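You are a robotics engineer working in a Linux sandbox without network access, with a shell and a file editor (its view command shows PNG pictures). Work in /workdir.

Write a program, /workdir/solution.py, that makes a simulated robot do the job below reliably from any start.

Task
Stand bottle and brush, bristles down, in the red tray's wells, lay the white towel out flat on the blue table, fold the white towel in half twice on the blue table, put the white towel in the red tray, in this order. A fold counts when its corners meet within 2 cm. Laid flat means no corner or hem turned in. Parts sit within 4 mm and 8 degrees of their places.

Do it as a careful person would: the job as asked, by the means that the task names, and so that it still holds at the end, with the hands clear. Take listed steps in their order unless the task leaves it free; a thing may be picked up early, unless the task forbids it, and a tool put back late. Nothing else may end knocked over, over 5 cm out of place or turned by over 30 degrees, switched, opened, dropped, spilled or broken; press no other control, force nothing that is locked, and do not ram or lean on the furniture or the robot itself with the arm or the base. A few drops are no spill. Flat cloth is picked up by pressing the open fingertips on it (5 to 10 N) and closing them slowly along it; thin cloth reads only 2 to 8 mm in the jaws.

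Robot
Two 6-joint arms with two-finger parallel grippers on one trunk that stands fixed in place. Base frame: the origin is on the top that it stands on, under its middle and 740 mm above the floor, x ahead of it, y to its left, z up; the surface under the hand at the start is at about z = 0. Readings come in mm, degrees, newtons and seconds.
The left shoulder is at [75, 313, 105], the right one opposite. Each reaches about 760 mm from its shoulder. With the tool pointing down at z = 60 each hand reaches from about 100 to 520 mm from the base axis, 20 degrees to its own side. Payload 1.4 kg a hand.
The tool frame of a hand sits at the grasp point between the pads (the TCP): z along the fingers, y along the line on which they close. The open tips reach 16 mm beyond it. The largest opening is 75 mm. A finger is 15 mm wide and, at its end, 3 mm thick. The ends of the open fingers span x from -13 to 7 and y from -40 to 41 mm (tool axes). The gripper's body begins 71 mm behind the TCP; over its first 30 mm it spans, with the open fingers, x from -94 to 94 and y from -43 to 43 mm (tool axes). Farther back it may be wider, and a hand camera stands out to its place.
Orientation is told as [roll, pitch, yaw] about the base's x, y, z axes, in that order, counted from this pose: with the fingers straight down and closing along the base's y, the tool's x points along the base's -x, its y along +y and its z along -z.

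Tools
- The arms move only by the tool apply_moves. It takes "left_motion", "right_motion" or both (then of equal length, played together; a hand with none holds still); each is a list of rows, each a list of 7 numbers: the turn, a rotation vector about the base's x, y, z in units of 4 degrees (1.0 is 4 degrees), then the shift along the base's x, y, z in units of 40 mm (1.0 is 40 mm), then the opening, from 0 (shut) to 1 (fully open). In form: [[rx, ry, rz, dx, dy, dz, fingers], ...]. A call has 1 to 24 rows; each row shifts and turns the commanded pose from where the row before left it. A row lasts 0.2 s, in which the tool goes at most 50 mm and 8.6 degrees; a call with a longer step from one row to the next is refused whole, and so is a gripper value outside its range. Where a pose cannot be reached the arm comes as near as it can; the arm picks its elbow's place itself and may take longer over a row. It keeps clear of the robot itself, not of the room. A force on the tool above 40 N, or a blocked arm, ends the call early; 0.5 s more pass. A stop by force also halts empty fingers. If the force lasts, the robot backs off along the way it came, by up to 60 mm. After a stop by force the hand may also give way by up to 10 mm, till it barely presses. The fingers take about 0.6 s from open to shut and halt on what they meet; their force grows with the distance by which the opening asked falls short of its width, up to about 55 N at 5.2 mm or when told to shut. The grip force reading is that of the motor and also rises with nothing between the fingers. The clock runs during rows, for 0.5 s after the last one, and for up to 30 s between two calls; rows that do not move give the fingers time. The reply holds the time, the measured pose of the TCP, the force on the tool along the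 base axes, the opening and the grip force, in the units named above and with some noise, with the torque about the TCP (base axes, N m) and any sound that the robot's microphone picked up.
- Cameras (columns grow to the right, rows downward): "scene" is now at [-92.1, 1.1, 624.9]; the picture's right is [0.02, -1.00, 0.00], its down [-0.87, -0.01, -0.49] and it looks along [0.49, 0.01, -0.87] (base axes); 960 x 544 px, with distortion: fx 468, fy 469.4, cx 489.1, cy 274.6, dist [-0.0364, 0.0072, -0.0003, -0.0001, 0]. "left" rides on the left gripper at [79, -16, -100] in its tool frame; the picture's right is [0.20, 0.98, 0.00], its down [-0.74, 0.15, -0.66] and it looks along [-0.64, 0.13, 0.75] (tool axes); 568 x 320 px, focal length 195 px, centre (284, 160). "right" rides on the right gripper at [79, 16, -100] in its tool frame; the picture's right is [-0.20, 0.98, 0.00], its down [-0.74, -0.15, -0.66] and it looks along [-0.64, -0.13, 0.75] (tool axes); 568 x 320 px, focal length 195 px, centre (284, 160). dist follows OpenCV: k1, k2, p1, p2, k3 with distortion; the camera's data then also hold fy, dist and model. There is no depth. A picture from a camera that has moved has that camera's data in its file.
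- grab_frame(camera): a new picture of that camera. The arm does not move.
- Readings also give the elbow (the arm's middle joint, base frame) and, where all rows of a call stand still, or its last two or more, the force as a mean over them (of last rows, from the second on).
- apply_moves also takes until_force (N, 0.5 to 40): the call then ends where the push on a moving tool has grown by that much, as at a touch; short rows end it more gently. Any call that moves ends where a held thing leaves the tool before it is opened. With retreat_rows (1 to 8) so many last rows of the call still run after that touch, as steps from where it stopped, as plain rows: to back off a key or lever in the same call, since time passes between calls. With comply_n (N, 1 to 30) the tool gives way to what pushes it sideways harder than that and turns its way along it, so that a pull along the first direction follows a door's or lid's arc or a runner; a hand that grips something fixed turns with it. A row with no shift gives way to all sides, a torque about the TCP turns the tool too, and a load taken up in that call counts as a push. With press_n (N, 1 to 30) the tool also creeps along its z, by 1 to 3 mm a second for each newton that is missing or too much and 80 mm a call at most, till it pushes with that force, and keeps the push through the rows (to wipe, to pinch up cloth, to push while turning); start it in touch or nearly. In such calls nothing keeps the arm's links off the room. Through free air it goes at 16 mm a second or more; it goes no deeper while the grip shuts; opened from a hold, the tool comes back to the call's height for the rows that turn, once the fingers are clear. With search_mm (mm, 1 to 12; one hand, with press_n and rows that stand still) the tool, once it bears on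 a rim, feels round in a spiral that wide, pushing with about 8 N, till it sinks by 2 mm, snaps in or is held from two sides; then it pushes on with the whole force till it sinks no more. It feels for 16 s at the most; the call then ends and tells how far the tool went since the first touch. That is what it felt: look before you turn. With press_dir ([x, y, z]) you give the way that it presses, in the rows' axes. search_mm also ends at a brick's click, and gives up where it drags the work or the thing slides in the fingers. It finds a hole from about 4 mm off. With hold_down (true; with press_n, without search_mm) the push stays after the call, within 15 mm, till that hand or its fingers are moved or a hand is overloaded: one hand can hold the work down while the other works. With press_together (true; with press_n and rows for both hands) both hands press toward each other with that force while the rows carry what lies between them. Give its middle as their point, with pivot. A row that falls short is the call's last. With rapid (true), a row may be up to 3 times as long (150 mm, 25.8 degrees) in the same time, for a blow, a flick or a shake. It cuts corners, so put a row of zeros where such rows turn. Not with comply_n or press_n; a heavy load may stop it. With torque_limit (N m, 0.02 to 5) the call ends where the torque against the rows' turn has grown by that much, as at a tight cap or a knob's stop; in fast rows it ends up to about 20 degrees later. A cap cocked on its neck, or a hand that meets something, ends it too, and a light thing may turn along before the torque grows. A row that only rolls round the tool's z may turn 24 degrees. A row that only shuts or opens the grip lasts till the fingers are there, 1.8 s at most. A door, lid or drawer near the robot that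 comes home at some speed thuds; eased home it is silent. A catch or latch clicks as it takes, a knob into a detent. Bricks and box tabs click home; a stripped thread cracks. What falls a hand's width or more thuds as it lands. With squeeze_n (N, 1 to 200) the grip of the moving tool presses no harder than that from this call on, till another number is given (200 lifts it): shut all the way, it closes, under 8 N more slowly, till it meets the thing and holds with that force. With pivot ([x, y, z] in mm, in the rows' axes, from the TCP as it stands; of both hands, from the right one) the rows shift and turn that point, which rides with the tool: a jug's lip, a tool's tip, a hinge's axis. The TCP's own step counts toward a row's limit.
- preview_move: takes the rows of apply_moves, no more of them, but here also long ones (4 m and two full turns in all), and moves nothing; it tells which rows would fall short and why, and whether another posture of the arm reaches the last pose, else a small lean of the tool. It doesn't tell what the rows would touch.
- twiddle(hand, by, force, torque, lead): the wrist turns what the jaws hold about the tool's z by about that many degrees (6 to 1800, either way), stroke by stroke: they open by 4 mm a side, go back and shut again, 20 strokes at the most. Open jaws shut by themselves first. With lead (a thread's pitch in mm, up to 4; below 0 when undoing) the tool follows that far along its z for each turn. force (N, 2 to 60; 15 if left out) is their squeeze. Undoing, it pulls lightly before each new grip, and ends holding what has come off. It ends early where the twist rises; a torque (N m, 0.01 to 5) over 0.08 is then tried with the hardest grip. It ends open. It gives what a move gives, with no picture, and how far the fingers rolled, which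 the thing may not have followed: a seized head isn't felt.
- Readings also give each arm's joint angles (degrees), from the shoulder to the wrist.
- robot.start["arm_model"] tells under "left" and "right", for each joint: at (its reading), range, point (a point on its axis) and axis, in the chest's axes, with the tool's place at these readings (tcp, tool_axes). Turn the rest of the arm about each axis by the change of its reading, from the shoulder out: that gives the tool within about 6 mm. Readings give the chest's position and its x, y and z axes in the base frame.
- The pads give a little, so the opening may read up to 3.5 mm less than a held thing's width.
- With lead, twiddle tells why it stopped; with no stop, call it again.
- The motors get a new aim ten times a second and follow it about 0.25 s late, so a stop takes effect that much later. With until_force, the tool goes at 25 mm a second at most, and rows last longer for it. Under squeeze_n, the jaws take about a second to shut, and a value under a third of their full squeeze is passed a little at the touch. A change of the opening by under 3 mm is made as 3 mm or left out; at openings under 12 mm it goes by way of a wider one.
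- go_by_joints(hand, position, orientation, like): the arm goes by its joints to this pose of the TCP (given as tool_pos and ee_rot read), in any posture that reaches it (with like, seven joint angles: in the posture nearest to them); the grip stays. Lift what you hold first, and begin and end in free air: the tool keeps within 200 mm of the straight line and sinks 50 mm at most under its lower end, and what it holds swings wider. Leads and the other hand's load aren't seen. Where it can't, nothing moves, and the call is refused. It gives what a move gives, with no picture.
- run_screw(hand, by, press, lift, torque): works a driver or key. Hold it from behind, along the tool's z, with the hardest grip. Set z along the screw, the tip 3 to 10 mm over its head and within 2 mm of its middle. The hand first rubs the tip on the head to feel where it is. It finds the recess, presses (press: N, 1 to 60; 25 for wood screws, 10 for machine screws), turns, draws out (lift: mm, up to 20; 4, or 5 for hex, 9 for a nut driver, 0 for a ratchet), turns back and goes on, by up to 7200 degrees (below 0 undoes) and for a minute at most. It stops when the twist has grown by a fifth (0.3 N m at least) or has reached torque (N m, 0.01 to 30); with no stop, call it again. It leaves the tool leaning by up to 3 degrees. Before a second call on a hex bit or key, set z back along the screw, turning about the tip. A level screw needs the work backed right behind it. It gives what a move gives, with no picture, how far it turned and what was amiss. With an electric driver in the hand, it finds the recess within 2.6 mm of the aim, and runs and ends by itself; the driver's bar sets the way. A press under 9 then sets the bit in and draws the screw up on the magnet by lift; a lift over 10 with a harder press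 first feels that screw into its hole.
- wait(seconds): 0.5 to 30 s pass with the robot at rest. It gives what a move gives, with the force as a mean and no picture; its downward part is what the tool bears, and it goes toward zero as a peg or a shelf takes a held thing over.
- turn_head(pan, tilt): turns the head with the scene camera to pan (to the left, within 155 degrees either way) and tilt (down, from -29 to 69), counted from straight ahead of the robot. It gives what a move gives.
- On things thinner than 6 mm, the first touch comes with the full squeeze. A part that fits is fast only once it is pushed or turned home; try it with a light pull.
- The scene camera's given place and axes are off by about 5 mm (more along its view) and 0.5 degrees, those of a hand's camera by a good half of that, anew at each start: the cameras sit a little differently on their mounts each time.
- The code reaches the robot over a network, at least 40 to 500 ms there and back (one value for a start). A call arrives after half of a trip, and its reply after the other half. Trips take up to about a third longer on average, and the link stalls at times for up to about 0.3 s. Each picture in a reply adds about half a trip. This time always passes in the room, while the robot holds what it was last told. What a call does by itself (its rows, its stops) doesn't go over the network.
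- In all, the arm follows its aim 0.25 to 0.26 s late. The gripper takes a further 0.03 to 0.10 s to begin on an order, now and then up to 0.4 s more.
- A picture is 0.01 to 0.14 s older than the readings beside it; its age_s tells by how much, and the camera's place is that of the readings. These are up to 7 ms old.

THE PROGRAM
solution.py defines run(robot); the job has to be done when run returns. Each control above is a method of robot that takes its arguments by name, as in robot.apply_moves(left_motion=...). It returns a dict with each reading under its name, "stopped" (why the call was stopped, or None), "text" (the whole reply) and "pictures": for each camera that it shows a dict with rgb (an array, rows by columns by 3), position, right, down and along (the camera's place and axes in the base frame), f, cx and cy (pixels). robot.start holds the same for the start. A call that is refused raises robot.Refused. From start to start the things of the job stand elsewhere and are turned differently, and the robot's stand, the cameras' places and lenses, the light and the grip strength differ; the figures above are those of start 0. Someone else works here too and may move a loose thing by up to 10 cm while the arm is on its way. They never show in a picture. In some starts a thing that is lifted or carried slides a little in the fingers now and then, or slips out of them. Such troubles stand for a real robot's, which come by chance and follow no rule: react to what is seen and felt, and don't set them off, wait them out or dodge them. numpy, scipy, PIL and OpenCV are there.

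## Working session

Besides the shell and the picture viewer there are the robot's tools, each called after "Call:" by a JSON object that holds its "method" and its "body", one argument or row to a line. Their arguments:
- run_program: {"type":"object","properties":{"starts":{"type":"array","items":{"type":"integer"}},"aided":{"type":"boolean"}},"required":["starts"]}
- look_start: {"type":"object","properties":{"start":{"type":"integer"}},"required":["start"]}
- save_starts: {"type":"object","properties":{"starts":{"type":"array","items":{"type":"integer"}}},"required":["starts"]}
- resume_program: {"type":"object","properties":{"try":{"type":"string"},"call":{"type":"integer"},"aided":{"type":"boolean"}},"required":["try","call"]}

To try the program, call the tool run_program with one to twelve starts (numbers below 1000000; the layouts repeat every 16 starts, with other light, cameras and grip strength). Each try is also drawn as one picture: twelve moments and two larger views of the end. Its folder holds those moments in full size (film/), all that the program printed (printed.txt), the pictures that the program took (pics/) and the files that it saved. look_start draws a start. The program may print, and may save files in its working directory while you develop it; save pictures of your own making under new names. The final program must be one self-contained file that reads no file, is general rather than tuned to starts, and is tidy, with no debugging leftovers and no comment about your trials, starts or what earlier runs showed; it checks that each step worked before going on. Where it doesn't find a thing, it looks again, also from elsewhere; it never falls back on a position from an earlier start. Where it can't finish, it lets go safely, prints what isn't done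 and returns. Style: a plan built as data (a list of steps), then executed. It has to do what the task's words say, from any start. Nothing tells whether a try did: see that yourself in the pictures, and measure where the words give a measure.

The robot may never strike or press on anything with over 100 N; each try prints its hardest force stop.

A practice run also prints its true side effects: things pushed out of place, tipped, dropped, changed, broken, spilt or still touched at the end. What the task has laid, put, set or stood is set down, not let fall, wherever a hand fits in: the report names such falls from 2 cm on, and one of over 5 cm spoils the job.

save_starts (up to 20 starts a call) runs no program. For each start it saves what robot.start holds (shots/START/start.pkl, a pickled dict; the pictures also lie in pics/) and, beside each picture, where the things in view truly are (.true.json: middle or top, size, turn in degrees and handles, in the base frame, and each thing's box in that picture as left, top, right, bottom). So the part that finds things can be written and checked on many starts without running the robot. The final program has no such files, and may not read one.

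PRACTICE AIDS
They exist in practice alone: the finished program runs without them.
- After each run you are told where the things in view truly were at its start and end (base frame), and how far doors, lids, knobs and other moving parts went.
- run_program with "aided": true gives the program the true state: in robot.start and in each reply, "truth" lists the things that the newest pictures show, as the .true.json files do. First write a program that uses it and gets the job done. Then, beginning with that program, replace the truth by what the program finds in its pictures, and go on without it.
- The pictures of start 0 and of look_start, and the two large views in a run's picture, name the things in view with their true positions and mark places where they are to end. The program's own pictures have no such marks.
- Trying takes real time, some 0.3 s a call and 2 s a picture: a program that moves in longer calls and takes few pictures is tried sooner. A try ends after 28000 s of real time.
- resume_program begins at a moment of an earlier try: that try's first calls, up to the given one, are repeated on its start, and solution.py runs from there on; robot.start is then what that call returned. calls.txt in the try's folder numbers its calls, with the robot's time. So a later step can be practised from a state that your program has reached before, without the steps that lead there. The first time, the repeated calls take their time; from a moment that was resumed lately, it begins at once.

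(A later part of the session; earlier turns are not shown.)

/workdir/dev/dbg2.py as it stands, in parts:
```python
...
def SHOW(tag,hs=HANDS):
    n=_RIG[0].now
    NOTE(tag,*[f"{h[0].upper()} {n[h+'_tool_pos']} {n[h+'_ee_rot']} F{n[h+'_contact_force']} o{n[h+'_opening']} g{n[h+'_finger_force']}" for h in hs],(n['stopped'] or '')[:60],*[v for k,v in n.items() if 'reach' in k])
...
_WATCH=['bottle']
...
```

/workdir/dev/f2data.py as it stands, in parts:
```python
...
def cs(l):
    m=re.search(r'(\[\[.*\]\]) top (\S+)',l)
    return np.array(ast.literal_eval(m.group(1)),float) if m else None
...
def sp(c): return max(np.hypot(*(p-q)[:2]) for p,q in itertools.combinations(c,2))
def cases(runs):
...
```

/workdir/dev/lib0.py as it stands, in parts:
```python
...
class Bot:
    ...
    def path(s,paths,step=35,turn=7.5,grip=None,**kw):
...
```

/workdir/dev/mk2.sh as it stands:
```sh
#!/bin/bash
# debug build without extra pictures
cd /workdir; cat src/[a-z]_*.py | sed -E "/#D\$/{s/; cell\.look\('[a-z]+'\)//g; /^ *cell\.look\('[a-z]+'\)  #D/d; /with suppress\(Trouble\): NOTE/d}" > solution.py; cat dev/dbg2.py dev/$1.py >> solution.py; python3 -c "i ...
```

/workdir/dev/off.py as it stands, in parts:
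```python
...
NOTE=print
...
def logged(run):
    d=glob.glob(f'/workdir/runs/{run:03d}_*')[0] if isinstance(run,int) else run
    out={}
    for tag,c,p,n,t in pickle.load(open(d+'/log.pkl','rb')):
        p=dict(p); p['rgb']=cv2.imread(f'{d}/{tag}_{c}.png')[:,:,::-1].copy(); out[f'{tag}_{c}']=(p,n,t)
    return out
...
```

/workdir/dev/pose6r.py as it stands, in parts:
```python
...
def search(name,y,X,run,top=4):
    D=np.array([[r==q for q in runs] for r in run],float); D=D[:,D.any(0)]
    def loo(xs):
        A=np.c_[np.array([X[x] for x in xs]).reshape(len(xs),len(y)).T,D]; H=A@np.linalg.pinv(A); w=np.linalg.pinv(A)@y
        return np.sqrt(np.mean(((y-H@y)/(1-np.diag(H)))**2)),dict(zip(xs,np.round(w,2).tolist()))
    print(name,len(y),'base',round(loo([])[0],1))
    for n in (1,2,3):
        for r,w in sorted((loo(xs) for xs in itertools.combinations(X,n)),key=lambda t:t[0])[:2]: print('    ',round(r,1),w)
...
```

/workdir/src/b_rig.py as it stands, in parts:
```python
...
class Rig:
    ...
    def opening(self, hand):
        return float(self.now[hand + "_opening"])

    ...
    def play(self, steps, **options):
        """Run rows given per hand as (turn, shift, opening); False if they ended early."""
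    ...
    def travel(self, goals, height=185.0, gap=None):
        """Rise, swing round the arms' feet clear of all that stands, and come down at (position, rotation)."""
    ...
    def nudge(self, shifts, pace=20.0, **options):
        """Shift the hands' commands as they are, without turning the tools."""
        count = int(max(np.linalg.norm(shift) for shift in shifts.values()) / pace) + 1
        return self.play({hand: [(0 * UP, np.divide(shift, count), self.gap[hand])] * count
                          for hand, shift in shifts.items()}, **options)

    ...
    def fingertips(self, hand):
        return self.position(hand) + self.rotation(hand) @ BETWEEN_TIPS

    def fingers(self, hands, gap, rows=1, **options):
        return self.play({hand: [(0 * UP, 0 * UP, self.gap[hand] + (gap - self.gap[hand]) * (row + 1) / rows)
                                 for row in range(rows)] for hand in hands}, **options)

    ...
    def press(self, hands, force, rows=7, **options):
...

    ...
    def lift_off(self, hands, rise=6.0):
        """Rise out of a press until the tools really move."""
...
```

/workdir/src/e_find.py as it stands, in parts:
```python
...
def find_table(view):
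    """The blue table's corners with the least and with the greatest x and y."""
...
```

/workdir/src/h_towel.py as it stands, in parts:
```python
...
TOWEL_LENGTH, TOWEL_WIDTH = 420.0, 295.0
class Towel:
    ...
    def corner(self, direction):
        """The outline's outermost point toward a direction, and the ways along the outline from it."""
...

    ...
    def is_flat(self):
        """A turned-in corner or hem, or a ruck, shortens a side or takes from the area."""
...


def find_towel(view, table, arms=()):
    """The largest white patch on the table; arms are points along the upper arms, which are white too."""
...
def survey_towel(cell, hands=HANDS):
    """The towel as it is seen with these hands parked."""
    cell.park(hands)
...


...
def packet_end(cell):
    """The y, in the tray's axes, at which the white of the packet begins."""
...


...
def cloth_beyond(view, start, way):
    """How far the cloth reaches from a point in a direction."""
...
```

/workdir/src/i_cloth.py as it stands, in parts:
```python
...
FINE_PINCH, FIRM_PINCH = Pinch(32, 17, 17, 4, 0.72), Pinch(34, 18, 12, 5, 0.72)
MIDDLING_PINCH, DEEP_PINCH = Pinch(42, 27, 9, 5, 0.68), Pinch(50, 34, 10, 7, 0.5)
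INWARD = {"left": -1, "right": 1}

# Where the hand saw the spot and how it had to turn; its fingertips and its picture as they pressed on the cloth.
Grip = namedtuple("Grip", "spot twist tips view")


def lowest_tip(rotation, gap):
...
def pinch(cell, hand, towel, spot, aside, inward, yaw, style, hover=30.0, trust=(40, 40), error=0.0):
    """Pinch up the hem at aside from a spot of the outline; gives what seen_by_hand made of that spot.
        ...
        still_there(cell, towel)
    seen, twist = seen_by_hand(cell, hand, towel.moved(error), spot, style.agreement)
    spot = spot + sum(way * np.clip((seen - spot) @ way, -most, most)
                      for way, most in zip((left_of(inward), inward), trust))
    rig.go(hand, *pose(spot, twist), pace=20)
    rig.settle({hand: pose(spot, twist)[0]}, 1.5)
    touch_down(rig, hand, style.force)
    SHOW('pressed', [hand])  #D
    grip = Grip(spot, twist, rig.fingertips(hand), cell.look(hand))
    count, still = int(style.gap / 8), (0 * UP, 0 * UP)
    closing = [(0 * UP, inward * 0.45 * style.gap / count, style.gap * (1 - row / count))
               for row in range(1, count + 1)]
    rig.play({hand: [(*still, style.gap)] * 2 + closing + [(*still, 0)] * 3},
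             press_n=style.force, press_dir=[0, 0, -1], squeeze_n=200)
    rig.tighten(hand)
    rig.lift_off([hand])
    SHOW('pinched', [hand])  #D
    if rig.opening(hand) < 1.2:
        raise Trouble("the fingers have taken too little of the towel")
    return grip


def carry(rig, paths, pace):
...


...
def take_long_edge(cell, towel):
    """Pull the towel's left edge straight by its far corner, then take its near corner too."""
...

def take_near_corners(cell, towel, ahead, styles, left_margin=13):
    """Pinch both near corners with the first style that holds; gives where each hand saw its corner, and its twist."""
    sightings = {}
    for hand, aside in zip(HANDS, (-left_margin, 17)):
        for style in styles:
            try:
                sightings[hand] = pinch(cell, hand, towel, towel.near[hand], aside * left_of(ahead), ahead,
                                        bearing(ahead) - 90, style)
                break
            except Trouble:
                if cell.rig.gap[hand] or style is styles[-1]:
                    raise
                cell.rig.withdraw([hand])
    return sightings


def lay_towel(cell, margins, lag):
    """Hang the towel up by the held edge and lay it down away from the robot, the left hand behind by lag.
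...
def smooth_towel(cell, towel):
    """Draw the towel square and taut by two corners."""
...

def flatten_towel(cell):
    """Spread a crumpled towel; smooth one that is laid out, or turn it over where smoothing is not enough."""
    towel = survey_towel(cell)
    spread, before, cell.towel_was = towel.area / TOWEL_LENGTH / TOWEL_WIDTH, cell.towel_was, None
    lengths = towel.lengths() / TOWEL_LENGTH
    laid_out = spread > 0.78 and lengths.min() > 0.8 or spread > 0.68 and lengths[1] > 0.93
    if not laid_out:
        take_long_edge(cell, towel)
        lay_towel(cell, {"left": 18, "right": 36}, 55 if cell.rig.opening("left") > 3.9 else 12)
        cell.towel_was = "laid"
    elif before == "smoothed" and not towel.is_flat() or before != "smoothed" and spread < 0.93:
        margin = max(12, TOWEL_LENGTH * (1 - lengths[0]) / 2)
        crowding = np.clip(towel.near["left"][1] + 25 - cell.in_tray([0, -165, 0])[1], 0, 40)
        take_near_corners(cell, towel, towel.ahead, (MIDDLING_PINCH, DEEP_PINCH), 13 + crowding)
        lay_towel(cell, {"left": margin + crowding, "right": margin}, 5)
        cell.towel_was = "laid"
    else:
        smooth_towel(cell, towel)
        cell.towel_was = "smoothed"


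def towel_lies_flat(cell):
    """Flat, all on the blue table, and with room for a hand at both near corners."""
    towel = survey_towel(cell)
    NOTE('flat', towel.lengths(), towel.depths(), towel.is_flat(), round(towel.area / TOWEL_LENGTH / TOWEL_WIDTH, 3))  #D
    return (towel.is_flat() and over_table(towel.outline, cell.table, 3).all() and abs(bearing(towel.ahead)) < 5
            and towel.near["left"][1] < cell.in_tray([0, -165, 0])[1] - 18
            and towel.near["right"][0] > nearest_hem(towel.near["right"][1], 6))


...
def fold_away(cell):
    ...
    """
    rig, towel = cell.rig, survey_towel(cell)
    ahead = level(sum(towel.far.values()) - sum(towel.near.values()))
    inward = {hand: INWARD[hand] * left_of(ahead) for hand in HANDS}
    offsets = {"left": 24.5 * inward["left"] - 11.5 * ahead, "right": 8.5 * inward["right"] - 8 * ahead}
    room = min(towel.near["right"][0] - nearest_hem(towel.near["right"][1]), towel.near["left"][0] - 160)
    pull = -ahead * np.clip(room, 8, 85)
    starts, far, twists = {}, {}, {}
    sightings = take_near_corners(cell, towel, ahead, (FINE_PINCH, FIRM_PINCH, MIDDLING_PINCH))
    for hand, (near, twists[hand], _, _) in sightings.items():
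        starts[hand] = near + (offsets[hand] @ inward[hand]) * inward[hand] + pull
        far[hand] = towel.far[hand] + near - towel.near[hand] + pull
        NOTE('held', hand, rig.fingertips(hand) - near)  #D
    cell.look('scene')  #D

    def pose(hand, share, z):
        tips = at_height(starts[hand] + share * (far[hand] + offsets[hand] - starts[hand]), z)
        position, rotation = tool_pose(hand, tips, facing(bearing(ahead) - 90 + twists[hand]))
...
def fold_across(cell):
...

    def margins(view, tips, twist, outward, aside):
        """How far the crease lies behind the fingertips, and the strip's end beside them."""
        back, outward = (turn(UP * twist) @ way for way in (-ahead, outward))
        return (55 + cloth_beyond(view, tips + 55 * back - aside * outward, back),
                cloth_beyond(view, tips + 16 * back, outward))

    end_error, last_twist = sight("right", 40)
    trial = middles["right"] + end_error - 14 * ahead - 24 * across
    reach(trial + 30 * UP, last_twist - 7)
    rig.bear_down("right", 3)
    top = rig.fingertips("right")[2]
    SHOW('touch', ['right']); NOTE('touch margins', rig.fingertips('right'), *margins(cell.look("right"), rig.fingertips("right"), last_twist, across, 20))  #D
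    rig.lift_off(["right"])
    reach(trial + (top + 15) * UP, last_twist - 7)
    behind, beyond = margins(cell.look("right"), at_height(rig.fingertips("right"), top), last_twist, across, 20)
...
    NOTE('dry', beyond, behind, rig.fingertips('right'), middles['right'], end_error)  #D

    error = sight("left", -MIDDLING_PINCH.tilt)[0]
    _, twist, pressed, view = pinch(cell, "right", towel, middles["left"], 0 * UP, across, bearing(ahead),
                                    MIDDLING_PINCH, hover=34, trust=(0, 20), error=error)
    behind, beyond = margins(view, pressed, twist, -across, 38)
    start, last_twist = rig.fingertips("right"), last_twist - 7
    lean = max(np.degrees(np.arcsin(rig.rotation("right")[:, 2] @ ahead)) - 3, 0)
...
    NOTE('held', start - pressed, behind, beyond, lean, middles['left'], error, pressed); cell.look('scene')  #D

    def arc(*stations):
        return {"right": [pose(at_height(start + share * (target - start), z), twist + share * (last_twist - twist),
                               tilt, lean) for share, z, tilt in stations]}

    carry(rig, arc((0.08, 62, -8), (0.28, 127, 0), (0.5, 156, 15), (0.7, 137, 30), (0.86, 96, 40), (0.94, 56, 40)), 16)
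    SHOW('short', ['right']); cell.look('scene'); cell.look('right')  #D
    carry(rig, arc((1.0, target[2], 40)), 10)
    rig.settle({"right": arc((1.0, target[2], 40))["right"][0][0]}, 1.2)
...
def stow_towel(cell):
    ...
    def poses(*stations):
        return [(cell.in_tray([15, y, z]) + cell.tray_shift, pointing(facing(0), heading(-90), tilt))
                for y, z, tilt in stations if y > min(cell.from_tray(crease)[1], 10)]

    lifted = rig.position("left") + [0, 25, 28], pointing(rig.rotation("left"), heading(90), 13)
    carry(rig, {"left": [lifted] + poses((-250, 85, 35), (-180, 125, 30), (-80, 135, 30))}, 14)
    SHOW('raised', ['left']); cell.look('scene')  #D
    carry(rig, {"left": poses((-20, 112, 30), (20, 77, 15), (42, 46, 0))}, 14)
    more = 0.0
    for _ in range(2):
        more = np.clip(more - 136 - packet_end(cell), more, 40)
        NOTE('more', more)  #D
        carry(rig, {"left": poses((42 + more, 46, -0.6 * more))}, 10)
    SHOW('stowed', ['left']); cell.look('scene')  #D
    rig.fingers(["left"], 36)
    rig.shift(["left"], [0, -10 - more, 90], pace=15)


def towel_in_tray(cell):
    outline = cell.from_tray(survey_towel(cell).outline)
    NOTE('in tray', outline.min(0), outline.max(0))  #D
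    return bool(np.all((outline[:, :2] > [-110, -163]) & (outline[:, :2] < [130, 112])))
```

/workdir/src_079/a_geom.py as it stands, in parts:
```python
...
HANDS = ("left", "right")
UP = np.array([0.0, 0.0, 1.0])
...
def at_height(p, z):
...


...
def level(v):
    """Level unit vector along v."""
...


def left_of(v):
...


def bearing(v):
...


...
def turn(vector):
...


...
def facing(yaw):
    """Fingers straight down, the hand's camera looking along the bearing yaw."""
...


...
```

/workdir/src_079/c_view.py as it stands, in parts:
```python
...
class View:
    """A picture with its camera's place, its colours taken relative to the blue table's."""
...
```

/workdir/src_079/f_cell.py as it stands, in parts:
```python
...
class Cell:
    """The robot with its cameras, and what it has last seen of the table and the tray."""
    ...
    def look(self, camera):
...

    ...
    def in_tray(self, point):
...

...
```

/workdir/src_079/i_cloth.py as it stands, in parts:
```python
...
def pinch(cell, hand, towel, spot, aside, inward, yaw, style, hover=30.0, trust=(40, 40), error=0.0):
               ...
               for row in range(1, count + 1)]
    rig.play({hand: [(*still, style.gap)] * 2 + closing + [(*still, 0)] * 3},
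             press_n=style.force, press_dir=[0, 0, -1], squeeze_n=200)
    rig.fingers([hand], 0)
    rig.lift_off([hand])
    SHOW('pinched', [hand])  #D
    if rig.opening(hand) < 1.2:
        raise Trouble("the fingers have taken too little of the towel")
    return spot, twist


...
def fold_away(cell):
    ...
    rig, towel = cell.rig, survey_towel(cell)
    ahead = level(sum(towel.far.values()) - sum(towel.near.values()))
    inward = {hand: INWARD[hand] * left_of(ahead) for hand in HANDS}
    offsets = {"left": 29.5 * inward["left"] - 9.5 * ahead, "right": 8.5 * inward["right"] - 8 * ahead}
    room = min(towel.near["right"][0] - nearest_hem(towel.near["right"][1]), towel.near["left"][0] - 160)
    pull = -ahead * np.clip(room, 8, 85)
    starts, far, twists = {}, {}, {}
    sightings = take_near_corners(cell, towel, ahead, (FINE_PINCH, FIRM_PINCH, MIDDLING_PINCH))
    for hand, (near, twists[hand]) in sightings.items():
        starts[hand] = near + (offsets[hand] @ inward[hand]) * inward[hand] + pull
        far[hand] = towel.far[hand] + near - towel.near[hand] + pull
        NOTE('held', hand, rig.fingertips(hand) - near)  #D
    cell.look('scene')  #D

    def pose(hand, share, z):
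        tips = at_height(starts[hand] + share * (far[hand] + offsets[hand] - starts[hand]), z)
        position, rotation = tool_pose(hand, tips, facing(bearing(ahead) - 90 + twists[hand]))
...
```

View /tmp/a.png

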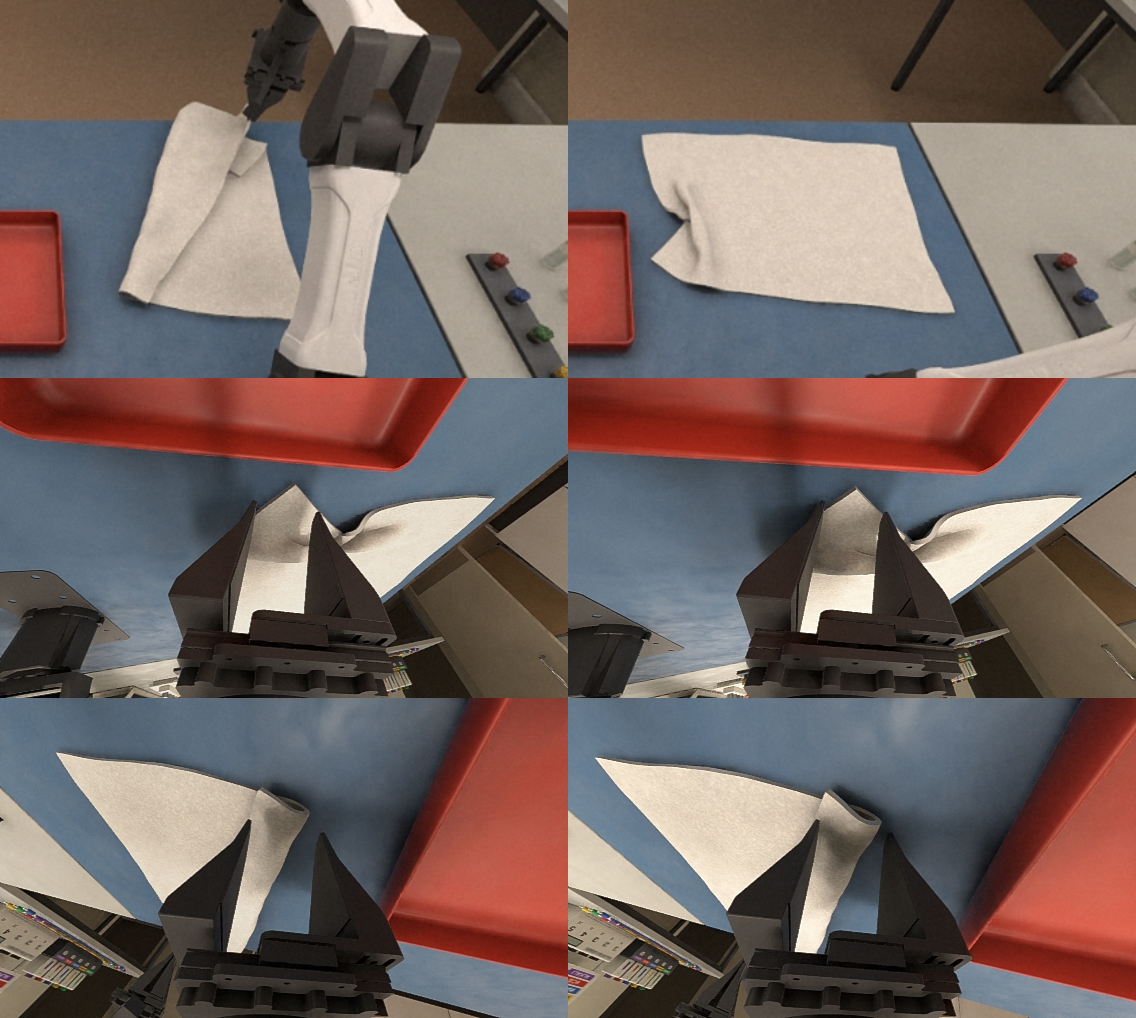

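```bash
cd /workdir && cat > dev/s2.py <<'P'
import sys; sys.path.insert(0,'/workdir/dev')
from f2data import *
S=[];A=[];Z=[]
for run,d,a,b,E,ls,o in cases(sys.argv[1:]):
    if E is None or sp(b)>40: continue
    r=(b-b[0])[:,:2]; e=(E-E[0])[:,:2]
    N=open(d+'/notes.txt').read(); cr=re.findall(r' crease .* (o\S+ g\S+)',N); more=re.findall(r' more (\S+)',N)
    print(run,d.split('start')[1],'F2',r[1],r[2],r[3],'shift',(e-r)[1],(e-r)[2],(e-r)[3],'S',round(sp(b)),round(sp(E)),cr,more[-1:], 'z',E[:,2])
    S.append((e-r)[1:].ravel()); A.append(r[1:].ravel()); Z.append(e[1:].ravel())
for n,v in (('F2',A),('shift',S),('end',Z)): print(n,np.mean(v,0),np.std(v,0))
P
python3 dev/s2.py 080 083
```

```text
080 177 F2 [ 0. -6.] [-14.  -7.] [-15.   3.] shift [-1.  2.] [2. 5.] [4. 0.] S 17 12 ['o9.0 g57.8'] ['0.0'] z [ 9. 14. 18. 27.]
080 181 F2 [ 6. -4.] [-4. -6.] [1. 9.] shift [-1.  3.] [6. 9.] [5. 8.] S 16 18 ['o8.7 g51.0'] ['8.0'] z [ 7. 13. 19. 29.]
080 182 F2 [ 1. -2.] [ 2. -3.] [-2.  4.] shift [-2. -5.] [2. 5.] [3. 2.] S 8 13 ['o8.6 g50.5'] ['10.0'] z [ 7. 12. 18. 24.]
080 184 F2 [ 1. -8.] [ 2. -5.] [-7.  3.] shift [-2. -5.] [ 1. -1.] [ 3. -6.] S 14 13 ['o9.0 g54.7'] ['20.0'] z [ 7. 12. 17. 28.]
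080 185 F2 [ 1. -5.] [ 1. -3.] [-4.  4.] shift [-1. -2.] [1. 9.] [ 5. 11.] S 10 22 ['o8.7 g46.8'] ['38.0'] z [ 7. 14. 19. 25.]
080 186 F2 [ 5. -5.] [  3. -12.] [ 5. -1.] shift [-1. -3.] [6. 9.] [7. 8.] S 12 17 ['o7.8 g51.2'] ['26.0'] z [ 7. 13. 16. 26.]
080 187 F2 [-5. -4.] [-2. -8.] [-7. -1.] shift [-3. -3.] [-1. -1.] [ 3. -3.] S 9 11 ['o7.7 g52.3'] ['12.0'] z [ 8. 12. 17. 24.]
080 189 F2 [ 2. -7.] [ 0. -8.] [-8. -4.] shift [-2. -5.] [1. 0.] [8. 0.] S 10 12 ['o8.1 g30.6'] ['16.0'] z [ 7. 19. 27. 32.]
080 190 F2 [2. 1.] [-8. -6.] [-7.  3.] shift [-2. -5.] [2. 1.] [4. 1.] S 12 9 ['o8.1 g58.6'] ['0.0'] z [ 7. 12. 18. 24.]
080 191 F2 [ 2. -6.] [13.  1.] [8. 6.] shift [-1. -4.] [-2.  5.] [3. 0.] S 13 19 ['o8.6 g49.9'] ['30.0'] z [ 7. 13. 14. 21.]
083 164 F2 [-5. -4.] [-5. -7.] [-1.  3.] shift [-4. -4.] [ 4. 11.] [ 4. 10.] S 11 24 ['o8.7 g46.5'] ['0.0'] z [ 8. 13. 18. 22.]
083 176 F2 [ 3. -6.] [  2. -13.] [-1. -4.] shift [-2. -5.] [1. 3.] [ 1. -2.] S 13 11 ['o8.6 g54.8'] ['10.0'] z [ 7. 11. 17. 25.]
083 178 F2 [ 0. -5.] [-3. -7.] [-4. -3.] shift [-3. -1.] [-2.  4.] [ 2. -1.] S 8 7 ['o8.7 g52.2'] ['14.0'] z [ 7. 13. 19. 24.]
083 179 F2 [ 2. -8.] [-12. -12.] [-5. -5.] shift [-1. -3.] [5. 1.] [8. 2.] S 17 13 ['o9.0 g52.1'] ['0.0'] z [ 7. 12. 17. 23.]
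083 180 F2 [ 0. -6.] [ -3. -10.] [-5. -4.] shift [-1. -1.] [1. 6.] [6. 7.] S 10 10 ['o8.2 g49.8'] ['0.0'] z [ 7. 12. 18. 26.]
083 183 F2 [ 3. -6.] [ 3. -7.] [-1.  1.] shift [-2. -4.] [ 2. -2.] [6. 0.] S 9 12 ['o8.2 g52.0'] ['22.0'] z [ 7. 11. 17. 26.]
083 188 F2 [ 0. -1.] [-2. -6.] [-14.  -3.] shift [ 0. -6.] [0. 0.] [ 4. -2.] S 14 11 ['o9.5 g51.6'] ['0.0'] z [ 7. 12. 17. 29.]
083 193 F2 [ 3. -5.] [ -4. -11.] [-5. -2.] shift [-1. -3.] [6. 4.] [6. 1.] S 12 8 ['o8.4 g58.3'] ['0.0'] z [ 7. 11. 17. 27.]
083 197 F2 [ 0. -4.] [-16. -13.] [-12.  -4.] shift [0. 0.] [0. 1.] [ 4. -1.] S 21 20 ['o8.4 g53.5'] ['6.0'] z [ 7. 16. 16. 28.]
083 198 F2 [ -2. -10.] [-4. -9.] [-10.  -7.] shift [ 1. -5.] [4. 2.] [8. 0.] S 12 15 ['o8.6 g53.8'] ['16.0'] z [ 7. 10. 17. 25.]
F2 [ 0.9 -5.  -2.5 -7.6 -4.7 -0.1] [2.7 2.4 6.4 3.5 5.6 4.2]
shift [-1.4 -3.   1.9  3.5  4.7  1.8] [1.1 2.4 2.4 3.7 2.  4.5]
end [-0.5 -8.  -0.6 -4.   0.   1.6] [3.2 3.3 6.3 5.5 5.8 7. ]
```

```bash
cd /workdir && cat > dev/s3.py <<'P'
import sys; sys.path.insert(0,'/workdir/dev')
from f2data import *
for run,d,a,b,E,ls,o in cases(sys.argv[1:]):
    if E is None or sp(b)>40: continue
    N=open(d+'/notes.txt').read().split('\n'); T=lambda k:float([l for l in N if k in l][-1].split()[0])
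    tr=[(float(l.split()[0]),cs(l)[o],l) for l in open(d+'/trace.txt') if '[[' in l]
    at=lambda t:[x for x in tr if x[0]<=t+.05][-1]
    rel=lambda c:(c[2:].mean(0)-c[0])[1]-(b[2:].mean(0)-b[0])[1]
    ts=[T(' under '),T(' crease '),T(' raised '),float([l for l in N if ' more ' in l][0].split()[0]),T(' stowed '),T('STEP end')]
    u=[l for l in N if ' under ' in l][-1]; c=[l for l in N if ' crease ' in l][-1]
    print(run,d.split('start')[1],[round(rel(at(t)[1]),1) for t in ts],'bottom y',[int(at(t)[1][0][1]-b[0][1]) for t in ts[:2]],'raised z',at(ts[2])[1][:,2],'y',int(at(ts[2])[1][0][1]-float(re.search(r'tray \[\S+ (\S+)\]',at(ts[2])[2]).group(1))) if 'tray' in at(ts[2])[2] else '', 'under',u[15:40],'dy',round(float(re.findall(r'-?[\d.]+',u)[2])-b[0][1]))
P
python3 dev/s3.py 080 083 | sed 's/np.float64//g'
```

```text
080 177 [(-0.5), (0.0), (-4.5), (1.0), (3.0), (2.5)] bottom y [0, 0] raised z [ 4.  8. 11. 25.] y -212 under [296.5, -244.2, 46.0] [-6 dy 189
080 181 [(0.0), (1.0), (-2.0), (6.0), (8.5), (8.5)] bottom y [0, 2] raised z [ 3.  9. 13. 24.] y -224 under [306.5, -292.6, 46.7] [-6 dy 196
080 182 [(-0.5), (1.0), (-3.5), (1.0), (3.5), (3.5)] bottom y [0, 2] raised z [ 3.  7. 13. 23.] y -212 under [304.5, -254.8, 39.8] [-6 dy 187
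080 184 [(0.0), (2.5), (-5.5), (-3.5), (-3.5), (-3.5)] bottom y [0, 1] raised z [ 3.  5. 12. 25.] y -215 under [300.7, -344.8, 43.4] [-6 dy 187
080 185 [(0.5), (2.0), (-3.0), (-1.0), (3.5), (10.0)] bottom y [-1, 0] raised z [ 3.  8. 14. 20.] y -224 under [291.4, -235.2, 25.4] [-6 dy 199
080 186 [(0.0), (1.5), (0.0), (4.5), (9.5), (8.5)] bottom y [0, 1] raised z [ 3.  8. 12. 21.] y -220 under [309.0, -234.9, 36.2] [-6 dy 189
080 187 [(0.0), (2.5), (-4.0), (-2.0), (-2.0), (-2.0)] bottom y [0, 4] raised z [ 3.  7. 11. 19.] y -218 under [285.7, -306.8, 49.7] [-6 dy 191
080 189 [(0.0), (3.0), (-3.0), (0.0), (0.0), (0.0)] bottom y [0, 2] raised z [ 3.  6. 12. 21.] y -213 under [286.9, -239.8, 44.2] [-6 dy 189
080 190 [(0.0), (2.0), (-0.5), (1.0), (1.0), (1.0)] bottom y [0, 2] raised z [ 3.  8.  9. 19.] y -224 under [298.0, -192.7, 52.8] [-6 dy 198
080 191 [(0.0), (0.5), (-0.5), (3.0), (2.0), (2.5)] bottom y [0, 2] raised z [ 3.  8. 10. 19.] y -226 under [299.7, -137.6, 36.5] [-6 dy 195
083 164 [(0.0), (8.0), (8.0), (10.0), (11.0), (10.5)] bottom y [0, 0] raised z [ 4.  8. 13. 20.] y -226 under [301.9, -247.5, 46.7] [-6 dy 196
083 176 [(0.0), (1.5), (-2.0), (0.5), (0.5), (0.5)] bottom y [0, 4] raised z [ 3.  7. 11. 21.] y -213 under [295.9, -239.8, 41.8] [-6 dy 190
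083 178 [(0.0), (1.0), (-5.0), (-3.0), (1.0), (1.5)] bottom y [0, 0] raised z [ 3.  7. 10. 17.] y -215 under [294.5, -237.0, 31.9] [-6 dy 193
083 179 [(0.0), (2.5), (0.0), (0.5), (2.0), (1.5)] bottom y [0, 5] raised z [ 3.  6. 10. 18.] y -210 under [309.1, -234.2, 56.9] [-6 dy 192
083 180 [(0.0), (2.5), (2.0), (6.5), (7.0), (6.5)] bottom y [0, 1] raised z [ 3.  7. 12. 21.] y -221 under [302.7, -240.7, 46.7] [-6 dy 191
083 183 [(0.0), (1.0), (-5.0), (-3.5), (-1.0), (-1.0)] bottom y [0, 3] raised z [ 3.  7. 12. 20.] y -221 under [295.4, -344.2, 45.0] [-6 dy 194
083 188 [(1.0), (2.0), (-5.0), (-2.5), (-0.5), (-1.0)] bottom y [-1, 1] raised z [ 3.  8. 11. 22.] y -210 under [283.7, -259.4, 48.5] [-6 dy 182
083 193 [(-0.5), (2.5), (-2.0), (2.5), (2.5), (2.5)] bottom y [0, 1] raised z [ 3.  7.  9. 23.] y -211 under [306.8, -244.4, 46.2] [-6 dy 194
083 197 [(0.0), (0.5), (-1.0), (-1.0), (0.5), (0.0)] bottom y [0, 0] raised z [ 3.  9.  9. 22.] y -226 under [292.5, -287.5, 46.0] [-6 dy 190
083 198 [(0.0), (3.0), (0.5), (1.0), (1.5), (1.0)] bottom y [0, 2] raised z [ 3.  4. 12. 21.] y -209 under [297.6, -246.5, 40.1] [-6 dy 186
```

```bash
cd /workdir && cat > dev/s4.py <<'P'
import sys; sys.path.insert(0,'/workdir/dev')
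from f2data import *
F=[];S=[]
for run,d,a,b,E,ls,o in cases(['080','083']):
    if sp(b)>40: continue
    r=(b-b[0])[:,:2]
    if E is not None: S.append((E-E[0])[:,:2]-r)
    if run=='080':
        r[2:]+=[0,-2.8]
        if d.endswith('191'): r[2:]+=[-10,-6]
    F.append(r)
rng=np.random.default_rng(0)
def P(dx,dy,dr):
    f=[];g=[]
    for r in F:
        c=r+np.array([[0,0],[0,dr],[dx,dy-dr/2],[dx,dy+dr/2]])
        for s in S:
            for k in range(3):
                n=rng.normal(0,1.5,(4,2)); f.append(sp(c+s+n)>=20); g.append(sp(c+n)>=20)
    f=np.array(f);g=np.array(g)
    return f.mean(),(f|g).mean()
for dr in (-1.5,0,2):
  for dx in (0,2,4):
    print('dr',dr,'dx',dx,[tuple(np.round(P(dx,dy,dr),3)) for dy in (-3,-1.5,0,1.5)])
P
python3 dev/s4.py | sed 's/np.float64//g'
```

```text
dr -1.5 dx 0 [((0.058), (0.114)), ((0.056), (0.091)), ((0.06), (0.086)), ((0.076), (0.094))]
dr -1.5 dx 2 [((0.044), (0.077)), ((0.055), (0.071)), ((0.066), (0.076)), ((0.088), (0.094))]
dr -1.5 dx 4 [((0.055), (0.079)), ((0.065), (0.075)), ((0.075), (0.08)), ((0.11), (0.11))]
dr 0 dx 0 [((0.061), (0.118)), ((0.047), (0.081)), ((0.055), (0.082)), ((0.072), (0.095))]
dr 0 dx 2 [((0.052), (0.088)), ((0.048), (0.072)), ((0.054), (0.071)), ((0.069), (0.076))]
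dr 0 dx 4 [((0.059), (0.1)), ((0.055), (0.07)), ((0.06), (0.068)), ((0.083), (0.087))]
dr 2 dx 0 [((0.085), (0.167)), ((0.064), (0.125)), ((0.06), (0.094)), ((0.069), (0.098))]
dr 2 dx 2 [((0.078), (0.144)), ((0.057), (0.092)), ((0.055), (0.088)), ((0.073), (0.092))]
dr 2 dx 4 [((0.07), (0.124)), ((0.051), (0.087)), ((0.06), (0.072)), ((0.077), (0.088))]
```

```bash
cd /workdir && python3 - <<'P'
import cv2,numpy as np,re
ims=[]
for d in ('runs/083_start197/','runs/080_start177/','runs/083_start179/'):
    N=open(d+'notes.txt').read().split('\n'); i=[k for k,l in enumerate(N) if 'STEP fold_across' in l][-1]
    L=[(l.split()[2],l.split()[3]) for l in N[i:] if ' look ' in l]
    R=lambda k:cv2.imread(f'{d}{L[k][0]}_{L[k][1]}.png')
    print(L[:10])
    ims.append(np.hstack([R(3),R(7),cv2.resize(R(8)[225:385,610:894],None,fx=2,fy=2,interpolation=cv2.INTER_CUBIC)]))
cv2.imwrite('/tmp/a.png',np.vstack(ims))
P
```

```text
[('055', 'scene'), ('056', 'right'), ('057', 'right'), ('058', 'right'), ('059', 'right'), ('060', 'scene'), ('061', 'right'), ('062', 'right'), ('063', 'scene'), ('064', 'scene')]
[('046', 'scene'), ('047', 'right'), ('048', 'right'), ('049', 'right'), ('050', 'right'), ('051', 'scene'), ('052', 'right'), ('053', 'right'), ('054', 'scene'), ('055', 'scene')]
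[('044', 'scene'), ('045', 'right'), ('046', 'right'), ('047', 'right'), ('048', 'right'), ('049', 'scene'), ('050', 'right'), ('051', 'right'), ('052', 'scene'), ('053', 'scene')]
```

View /tmp/a.png

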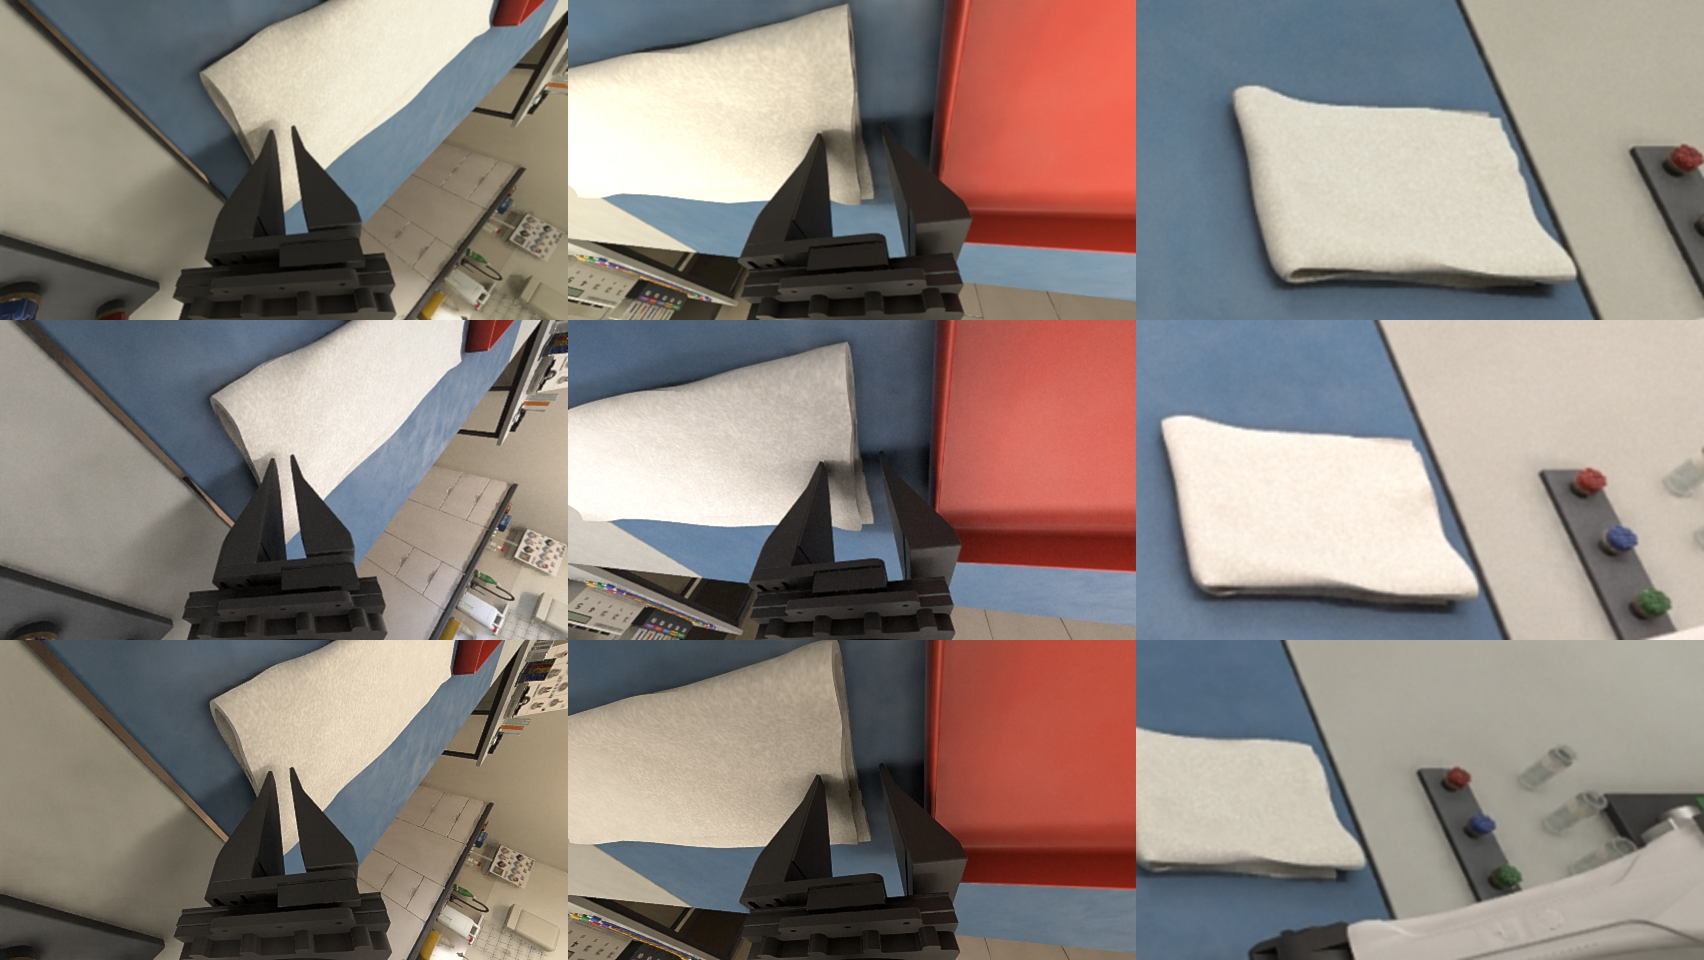

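```bash
cd /workdir && python3 - <<'P'
s=open('src/i_cloth.py').read()
def rep(a,b):
    global s
    assert s.count(a)==1,(a,s.count(a)); s=s.replace(a,b)
rep('''
# Where the hand saw the spot and how it had to turn; its fingertips and its picture as they pressed on the cloth.
Grip = namedtuple("Grip", "spot twist tips view")
''','')
rep('''    grip = Grip(spot, twist, rig.fingertips(hand), cell.look(hand))
''','')
rep("    return grip\n","    return spot, twist\n")
rep("for hand, (near, twists[hand], _, _) in sightings.items():","for hand, (near, twists[hand]) in sightings.items():")
rep('''    def margins(view, tips, twist, outward, aside):
        """How far the crease lies behind the fingertips, and the strip's end beside them."""
        back, outward = (turn(UP * twist) @ way for way in (-ahead, outward))
        return (55 + cloth_beyond(view, tips + 55 * back - aside * outward, back),
                cloth_beyond(view, tips + 16 * back, outward))
''','''    def margins(tips, twist):
        """How far the crease lies behind the fingertips, and the strip's right end beside them."""
        view, (back, outward) = cell.look("right"), (turn(UP * twist) @ way for way in (-ahead, across))
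        return (55 + cloth_beyond(view, tips + 55 * back - 20 * outward, back),
                cloth_beyond(view, tips + 16 * back, outward))
''')
rep('''*margins(cell.look("right"), rig.fingertips("right"), last_twist, across, 20))  #D''','''0, 0)  #D''')
rep('''margins(cell.look("right"), at_height(rig.fingertips("right"), top), last_twist, across, 20)''','''margins(at_height(rig.fingertips("right"), top), last_twist)''')
rep('''target = rig.fingertips("right") - behind * ahead + (beyond - 6.5) * across''','''target = at_height(rig.fingertips("right") + (grip + 3 - behind) * ahead + (beyond - 6.5) * across, top + 15)''')
rep('''    _, twist, pressed, view = pinch(cell, "right", towel, middles["left"], 0 * UP, across, bearing(ahead),
                                    MIDDLING_PINCH, hover=34, trust=(0, 20), error=error)
    behind, beyond = margins(view, pressed, twist, -across, 38)
''','''    _, twist = pinch(cell, "right", towel, middles["left"], 0 * UP, across, bearing(ahead), MIDDLING_PINCH,
                     hover=34, trust=(0, 20), error=error)
''')
rep('''    target = at_height(target + (behind - 1.5) * ahead + lean * across, top + 15)
    NOTE('held', start - pressed, behind, beyond, lean, middles['left'], error, pressed); cell.look('scene')  #D
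''','''    target = target + lean * across
    NOTE('held', start, 0, 0, lean, middles['left'], error); cell.look('scene')  #D
''')
rep('''    for _ in range(2):
        more = np.clip(more - 136 - packet_end(cell), more, 40)
        NOTE('more', more)  #D
        carry(rig, {"left": poses((42 + more, 46, -0.6 * more))}, 10)
''','''    while more < 35 and (end := packet_end(cell)) < -143:
        more += min(-138 - end, 13)
        NOTE('more', more, end)  #D
        carry(rig, {"left": poses((42 + more, 46, -0.6 * more))}, 10)
    NOTE('more', more)  #D
''')
rep("(outline[:, :2] < [130, 112])","(outline[:, :2] < [130, 125])")

rep('''def take_near_corners(cell, towel, ahead, styles, left_margin=13):
    """Pinch both near corners with the first style that holds; gives where each hand saw its corner, and its twist."""
    sightings = {}
    for hand, aside in zip(HANDS, (-left_margin, 17)):
        for style in styles:
            try:
                sightings[hand] = pinch(cell, hand, towel, towel.near[hand], aside * left_of(ahead), ahead,
                                        bearing(ahead) - 90, style)
''','''def take_near_corners(cell, towel, asides, styles):
    """Pinch the near hem aside from both corners with the first style that holds; gives what pinch gives."""
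    sightings = {}
    for hand in HANDS:
        inward = -INWARD[hand] * left_of(level(asides[hand]))
        for style in styles:
            try:
                sightings[hand] = pinch(cell, hand, towel, towel.near[hand], asides[hand], inward,
                                        bearing(inward) - 90, style)
''')
rep('''    sightings = take_near_corners(cell, towel, ahead, (FINE_PINCH, FIRM_PINCH, MIDDLING_PINCH))
''','''    sightings = take_near_corners(cell, towel, {"left": 13 * inward["left"], "right": 17 * inward["right"]},
                                  (FINE_PINCH, FIRM_PINCH, MIDDLING_PINCH))
''')
a=s.index('def flatten_towel'); b=s.index('def towel_lies_flat')
s=s[:a]+'''def turn_over(cell, towel):
    """Take the towel up by its near corners and lay it down anew."""
    margin = max(12, (TOWEL_LENGTH - towel.lengths()[0]) / 2)
    crowding = np.clip(towel.near["left"][1] + 25 - cell.in_tray([0, -165, 0])[1], 0, 40)
    hems = {"left": towel.corner(towel.left - towel.ahead)[2], "right": towel.corner(-towel.left - towel.ahead)[1]}
    take_near_corners(cell, towel, {"left": (13 + crowding) * hems["left"], "right": 17 * hems["right"]},
                      (MIDDLING_PINCH, DEEP_PINCH))
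    lay_towel(cell, {"left": margin + crowding, "right": margin}, 5)


def flatten_towel(cell):
    """Spread a crumpled towel; smooth one that is laid out, or turn it over where smoothing is not enough."""
    towel = survey_towel(cell)
    spread, before, cell.towel_was = towel.area / TOWEL_LENGTH / TOWEL_WIDTH, cell.towel_was, "missed"
    lengths = towel.lengths() / TOWEL_LENGTH
    laid_out = spread > 0.78 and lengths.min() > 0.8 or spread > 0.68 and lengths[1] > 0.93
    if not laid_out:
        take_long_edge(cell, towel)
        lay_towel(cell, {"left": 18, "right": 36}, 55 if cell.rig.opening("left") > 3.9 else 12)
        cell.towel_was = "laid"
    elif before == "smoothed" and not towel.is_flat() or before == "laid" and spread < 0.93:
        turn_over(cell, towel)
        cell.towel_was = "laid"
    else:
        cell.towel_was = "smoothed"
        smooth_towel(cell, towel)


'''+s[b:]
open('src/i_cloth.py','w').write(s)
P
python3 - <<'P'
exec(open('/workdir/dev/off.py').read())
for run,tag in (('083_start200','027_scene'),('083_start180',None)):
    L=logged('/workdir/runs/'+run); v0=View(L['000_scene'][0]); T=find_table(v0)
    if tag:
        t=find_towel(View(L[tag][0]),T); hems = {"left": t.corner(t.left - t.ahead)[2], "right": t.corner(-t.left - t.ahead)[1]}
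        print({h:(bearing(hems[h]),bearing(-INWARD[h]*left_of(hems[h]))) for h in HANDS})
P
grep -E " flat |STEP|pinched" runs/083_start180/notes.txt | cut -c1-130
```

```text
{'left': (-110.94974311155083, -20.949743111550816), 'right': (82.21827181476289, -7.781728185237111)}
   0.0 STEP <lambda>
  55.1 STEP <lambda>
 112.0 STEP flatten_towel
 135.7 pinched R [424.1, -12.7, 29.7] [-10.5, -21.3, 5.6] F[-4.6, -2.9, -1.4] o2.6 g46.9 
 169.2 pinched L [247.6, -74.6, 30.9] [-10.0, -0.2, -40.2] F[-2.1, 3.5, 0.6] o5.9 g33.2 
 195.6 flat [418.4 391.1] [216.8 312.5] False 0.84
 195.6 STEP flatten_towel
 223.4 pinched L [327.7, -5.4, 25.3] [9.2, -0.5, -95.9] F[-2.8, 1.8, 0.2] o2.6 g49.6 
 240.6 pinched R [250.2, -360.6, 25.5] [9.1, 0.8, -97.9] F[-1.6, 0.5, -0.1] o2.3 g31.6 
 266.3 flat [418.5 420. ] [303.9 266.1] False 0.97
 266.3 STEP flatten_towel
 301.4 flat [415.1 416.8] [305.  269.8] False 0.953
 301.4 STEP flatten_towel
 324.6 pinched L [219.8, -30.0, 31.1] [9.0, -0.2, -92.7] F[-1.2, 3.8, 0.2] o2.6 g22.5 
 342.3 pinched R [218.8, -413.7, 30.7] [8.4, 1.4, -96.5] F[-1.5, 0.6, -1.4] o6.6 g5.2 
 368.4 flat [397.4 412.4] [302.7 298.9] True 1.008
 368.4 STEP flatten_towel
 400.8 flat [418.7 418. ] [303.2 297.2] True 1.012
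 400.8 STEP fold_away
 424.8 pinched L [220.2, -25.7, 27.2] [17.5, 0.1, -90.4] F[0.2, 2.0, -0.2] o2.3 g49.9 
 444.3 pinched R [216.2, -411.2, 25.6] [17.6, -0.1, -90.2] F[-1.5, -0.8, -0.5] o2.6 g49.2 
 478.4 STEP draw_strip
 513.7 STEP fold_across
 559.3 pinched R [267.8, -37.0, 29.2] [-8.8, 0.7, 0.0] F[-1.1, -1.0, -2.2] o4.0 g50.0 
 577.2 STEP stow_towel
 631.1 STEP end
```

```bash
cd /workdir && for d in runs/083_*; do echo "$(basename $d) $(grep -E ' pinched | crease ' $d/notes.txt | sed -E 's/.* ([LR]) .* (o[0-9.]+) (g[0-9.]+).*/\1 \2 \3/' | tr '\n' '|' | cut -c1-150)"; done; awk '$1>333 && $1<346' runs/083_start180/trace.txt | cut -c1-150
```

```text
083_start164 R o2.9 g7.9|L o7.4 g43.1|L o2.7 g16.2|R o3.4 g50.0|L o2.7 g38.6|R o2.4 g49.2|R o6.2 g6.0|L o8.7 g46.5|
083_start176 R o2.4 g54.9|L o2.9 g55.2|L o2.2 g54.8|R o2.4 g55.0|R o4.2 g55.1|L o8.6 g54.8|
083_start178 R o2.3 g52.4|L o3.2 g45.0|L o2.3 g52.4|R o2.3 g51.8|R o4.1 g52.2|L o8.7 g52.2|
083_start179 R o5.3 g37.7|L o4.6 g57.0|L o2.5 g36.8|R o2.3 g57.6|R o3.9 g56.9|L o9.0 g52.1|
083_start180 R o2.6 g46.9|L o5.9 g33.2|L o2.6 g49.6|R o2.3 g31.6|L o2.6 g22.5|R o6.6 g5.2|L o2.3 g49.9|R o2.6 g49.2|R o4.0 g50.0|L o8.2 g49.8|
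083_start183 R o2.6 g49.1|L o2.6 g54.2|L o2.3 g54.1|R o1.3 g44.3|R o4.6 g49.8|L o8.2 g52.0|
083_start188 R o2.9 g48.9|L o3.7 g41.7|L o2.2 g52.2|R o1.8 g41.2|R o4.2 g47.7|L o9.5 g51.6|
083_start191 R o2.3 g51.9|L o3.9 g52.0|L o2.3 g49.8|R o2.3 g51.5|R o3.9 g43.6|L o8.6 g46.4|
083_start193 R o2.2 g58.3|L o3.4 g58.0|L o2.5 g57.6|R o0.0 g44.9|R o2.2 g58.0|R o4.2 g52.1|L o8.4 g58.3|
083_start197 R o2.7 g47.6|L o4.2 g47.3|L o2.3 g59.9|R o2.3 g40.6|L o2.7 g60.2|R o2.3 g43.4|R o4.6 g38.0|L o8.4 g53.5|
083_start198 R o2.7 g46.5|L o2.9 g54.0|L o2.3 g54.0|R o2.7 g35.8|R o4.2 g52.7|L o8.6 g53.8|
083_start200 R o2.4 g51.6|L o4.5 g55.1|L o0.0 g3.1|L o0.0 g21.0|L o0.0 g12.3|L o0.0 g28.2|L o0.0 g41.8|L o0.0 g31.7|L o0.0 g42.0|L o0.0 g42.1|L o0.0 g42.4|L o0.0 g
 333.6 R [202.2, -415.8, 29.6] [8.7, 0.0, -96.3] o42.2 rows 5 {'until_force': 12}  [[460, -463, 5], [227, -429, 3], [231, -15, 16], [506, -45, 7]] top
 335.7 R [202.3, -415.7, 20.6] [8.6, 0.1, -96.2] o42.2 rows 7 {'press_n': 5, 'press_dir': [0, 0, -1]}  [[460, -463, 5], [227, -429, 1], [231, -15, 16]
 338.7 R [221.2, -414.6, 20.8] [9.8, 1.2, -96.6] o6.9 rows 10 {'press_n': 5, 'press_dir': [0, 0, -1], 'squeeze_n': 200}  [[453, -465, 4], [227, -425, 
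 339.6 R [221.2, -414.7, 20.9] [9.8, 1.2, -96.6] o6.9 rows 1 {'squeeze_n': 45}  [[453, -465, 4], [227, -425, 1], [231, -15, 16], [507, -48, 7]] top 22
 340.5 R [221.2, -414.7, 20.9] [9.8, 1.2, -96.5] o6.9 rows 1 {'squeeze_n': 200}  [[453, -465, 4], [227, -425, 1], [231, -15, 16], [507, -48, 7]] top 2
 341.4 R [220.0, -412.8, 24.1] [9.0, 1.5, -96.5] o6.6 rows 1   [[453, -465, 4], [227, -423, 2], [231, -15, 16], [507, -48, 7]] top 23.0 tray [265.0, 2
 342.3 R [218.8, -413.7, 30.7] [8.4, 1.4, -96.5] o6.6 rows 1   [[453, -465, 4], [228, -421, 3], [231, -15, 16], [507, -48, 7]] top 29.0 tray [265.0, 2
```

```bash
cd /workdir && cat > dev/p16.py <<'P'
def run(robot):
    cell=Cell(robot); rig=cell.rig; _WATCH[0]='towel'
    towel=survey_towel(cell)
    mid=towel.outline.mean(0)
    orders=[[(0,45),(0,35),(0,25),(0,15),(0,8),(0,200),(3,200),(0,200)],[(0,25),(0,200),(0,12),(0,200),(0,45),(2,200),(0,200)]]
    n=0
    for k,(dx,dy) in enumerate(((0,0),(-30,-40),(30,-30),(0,-70),(20,30),(-40,20),(50,-60),(-20,-90),(60,0),(-60,-20),(10,-110),(-50,-70))):
        p=at_height(mid+[dx,dy,0],60)
        rig.travel({'right':(p,facing(0))},gap=46,height=80)
        rig.nudge({'right':-25*UP},pace=6,until_force=12); rig.press(['right'],5,rows=10)
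        st=(0*UP,0*UP)
        rig.play({'right':[(*st,g) for g in (46,46,37,28,18,9,0,0,0,0)]},press_n=5,press_dir=[0,0,-1],squeeze_n=200)
        SHOW('closed',['right'])
        if rig.now['right_finger_force']<25:
            for g,q in orders[n%2]:
                rig.fingers(['right'],g,rows=1,squeeze_n=q); SHOW(f'g{g}q{q}',['right'])
            n+=1
        rig.lift_off(['right']); SHOW('lifted',['right'])
        rig.fingers(['right'],46,rows=2,squeeze_n=200)
P
bash dev/mk2.sh p16 | tail -1
```

```text
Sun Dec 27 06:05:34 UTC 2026
```

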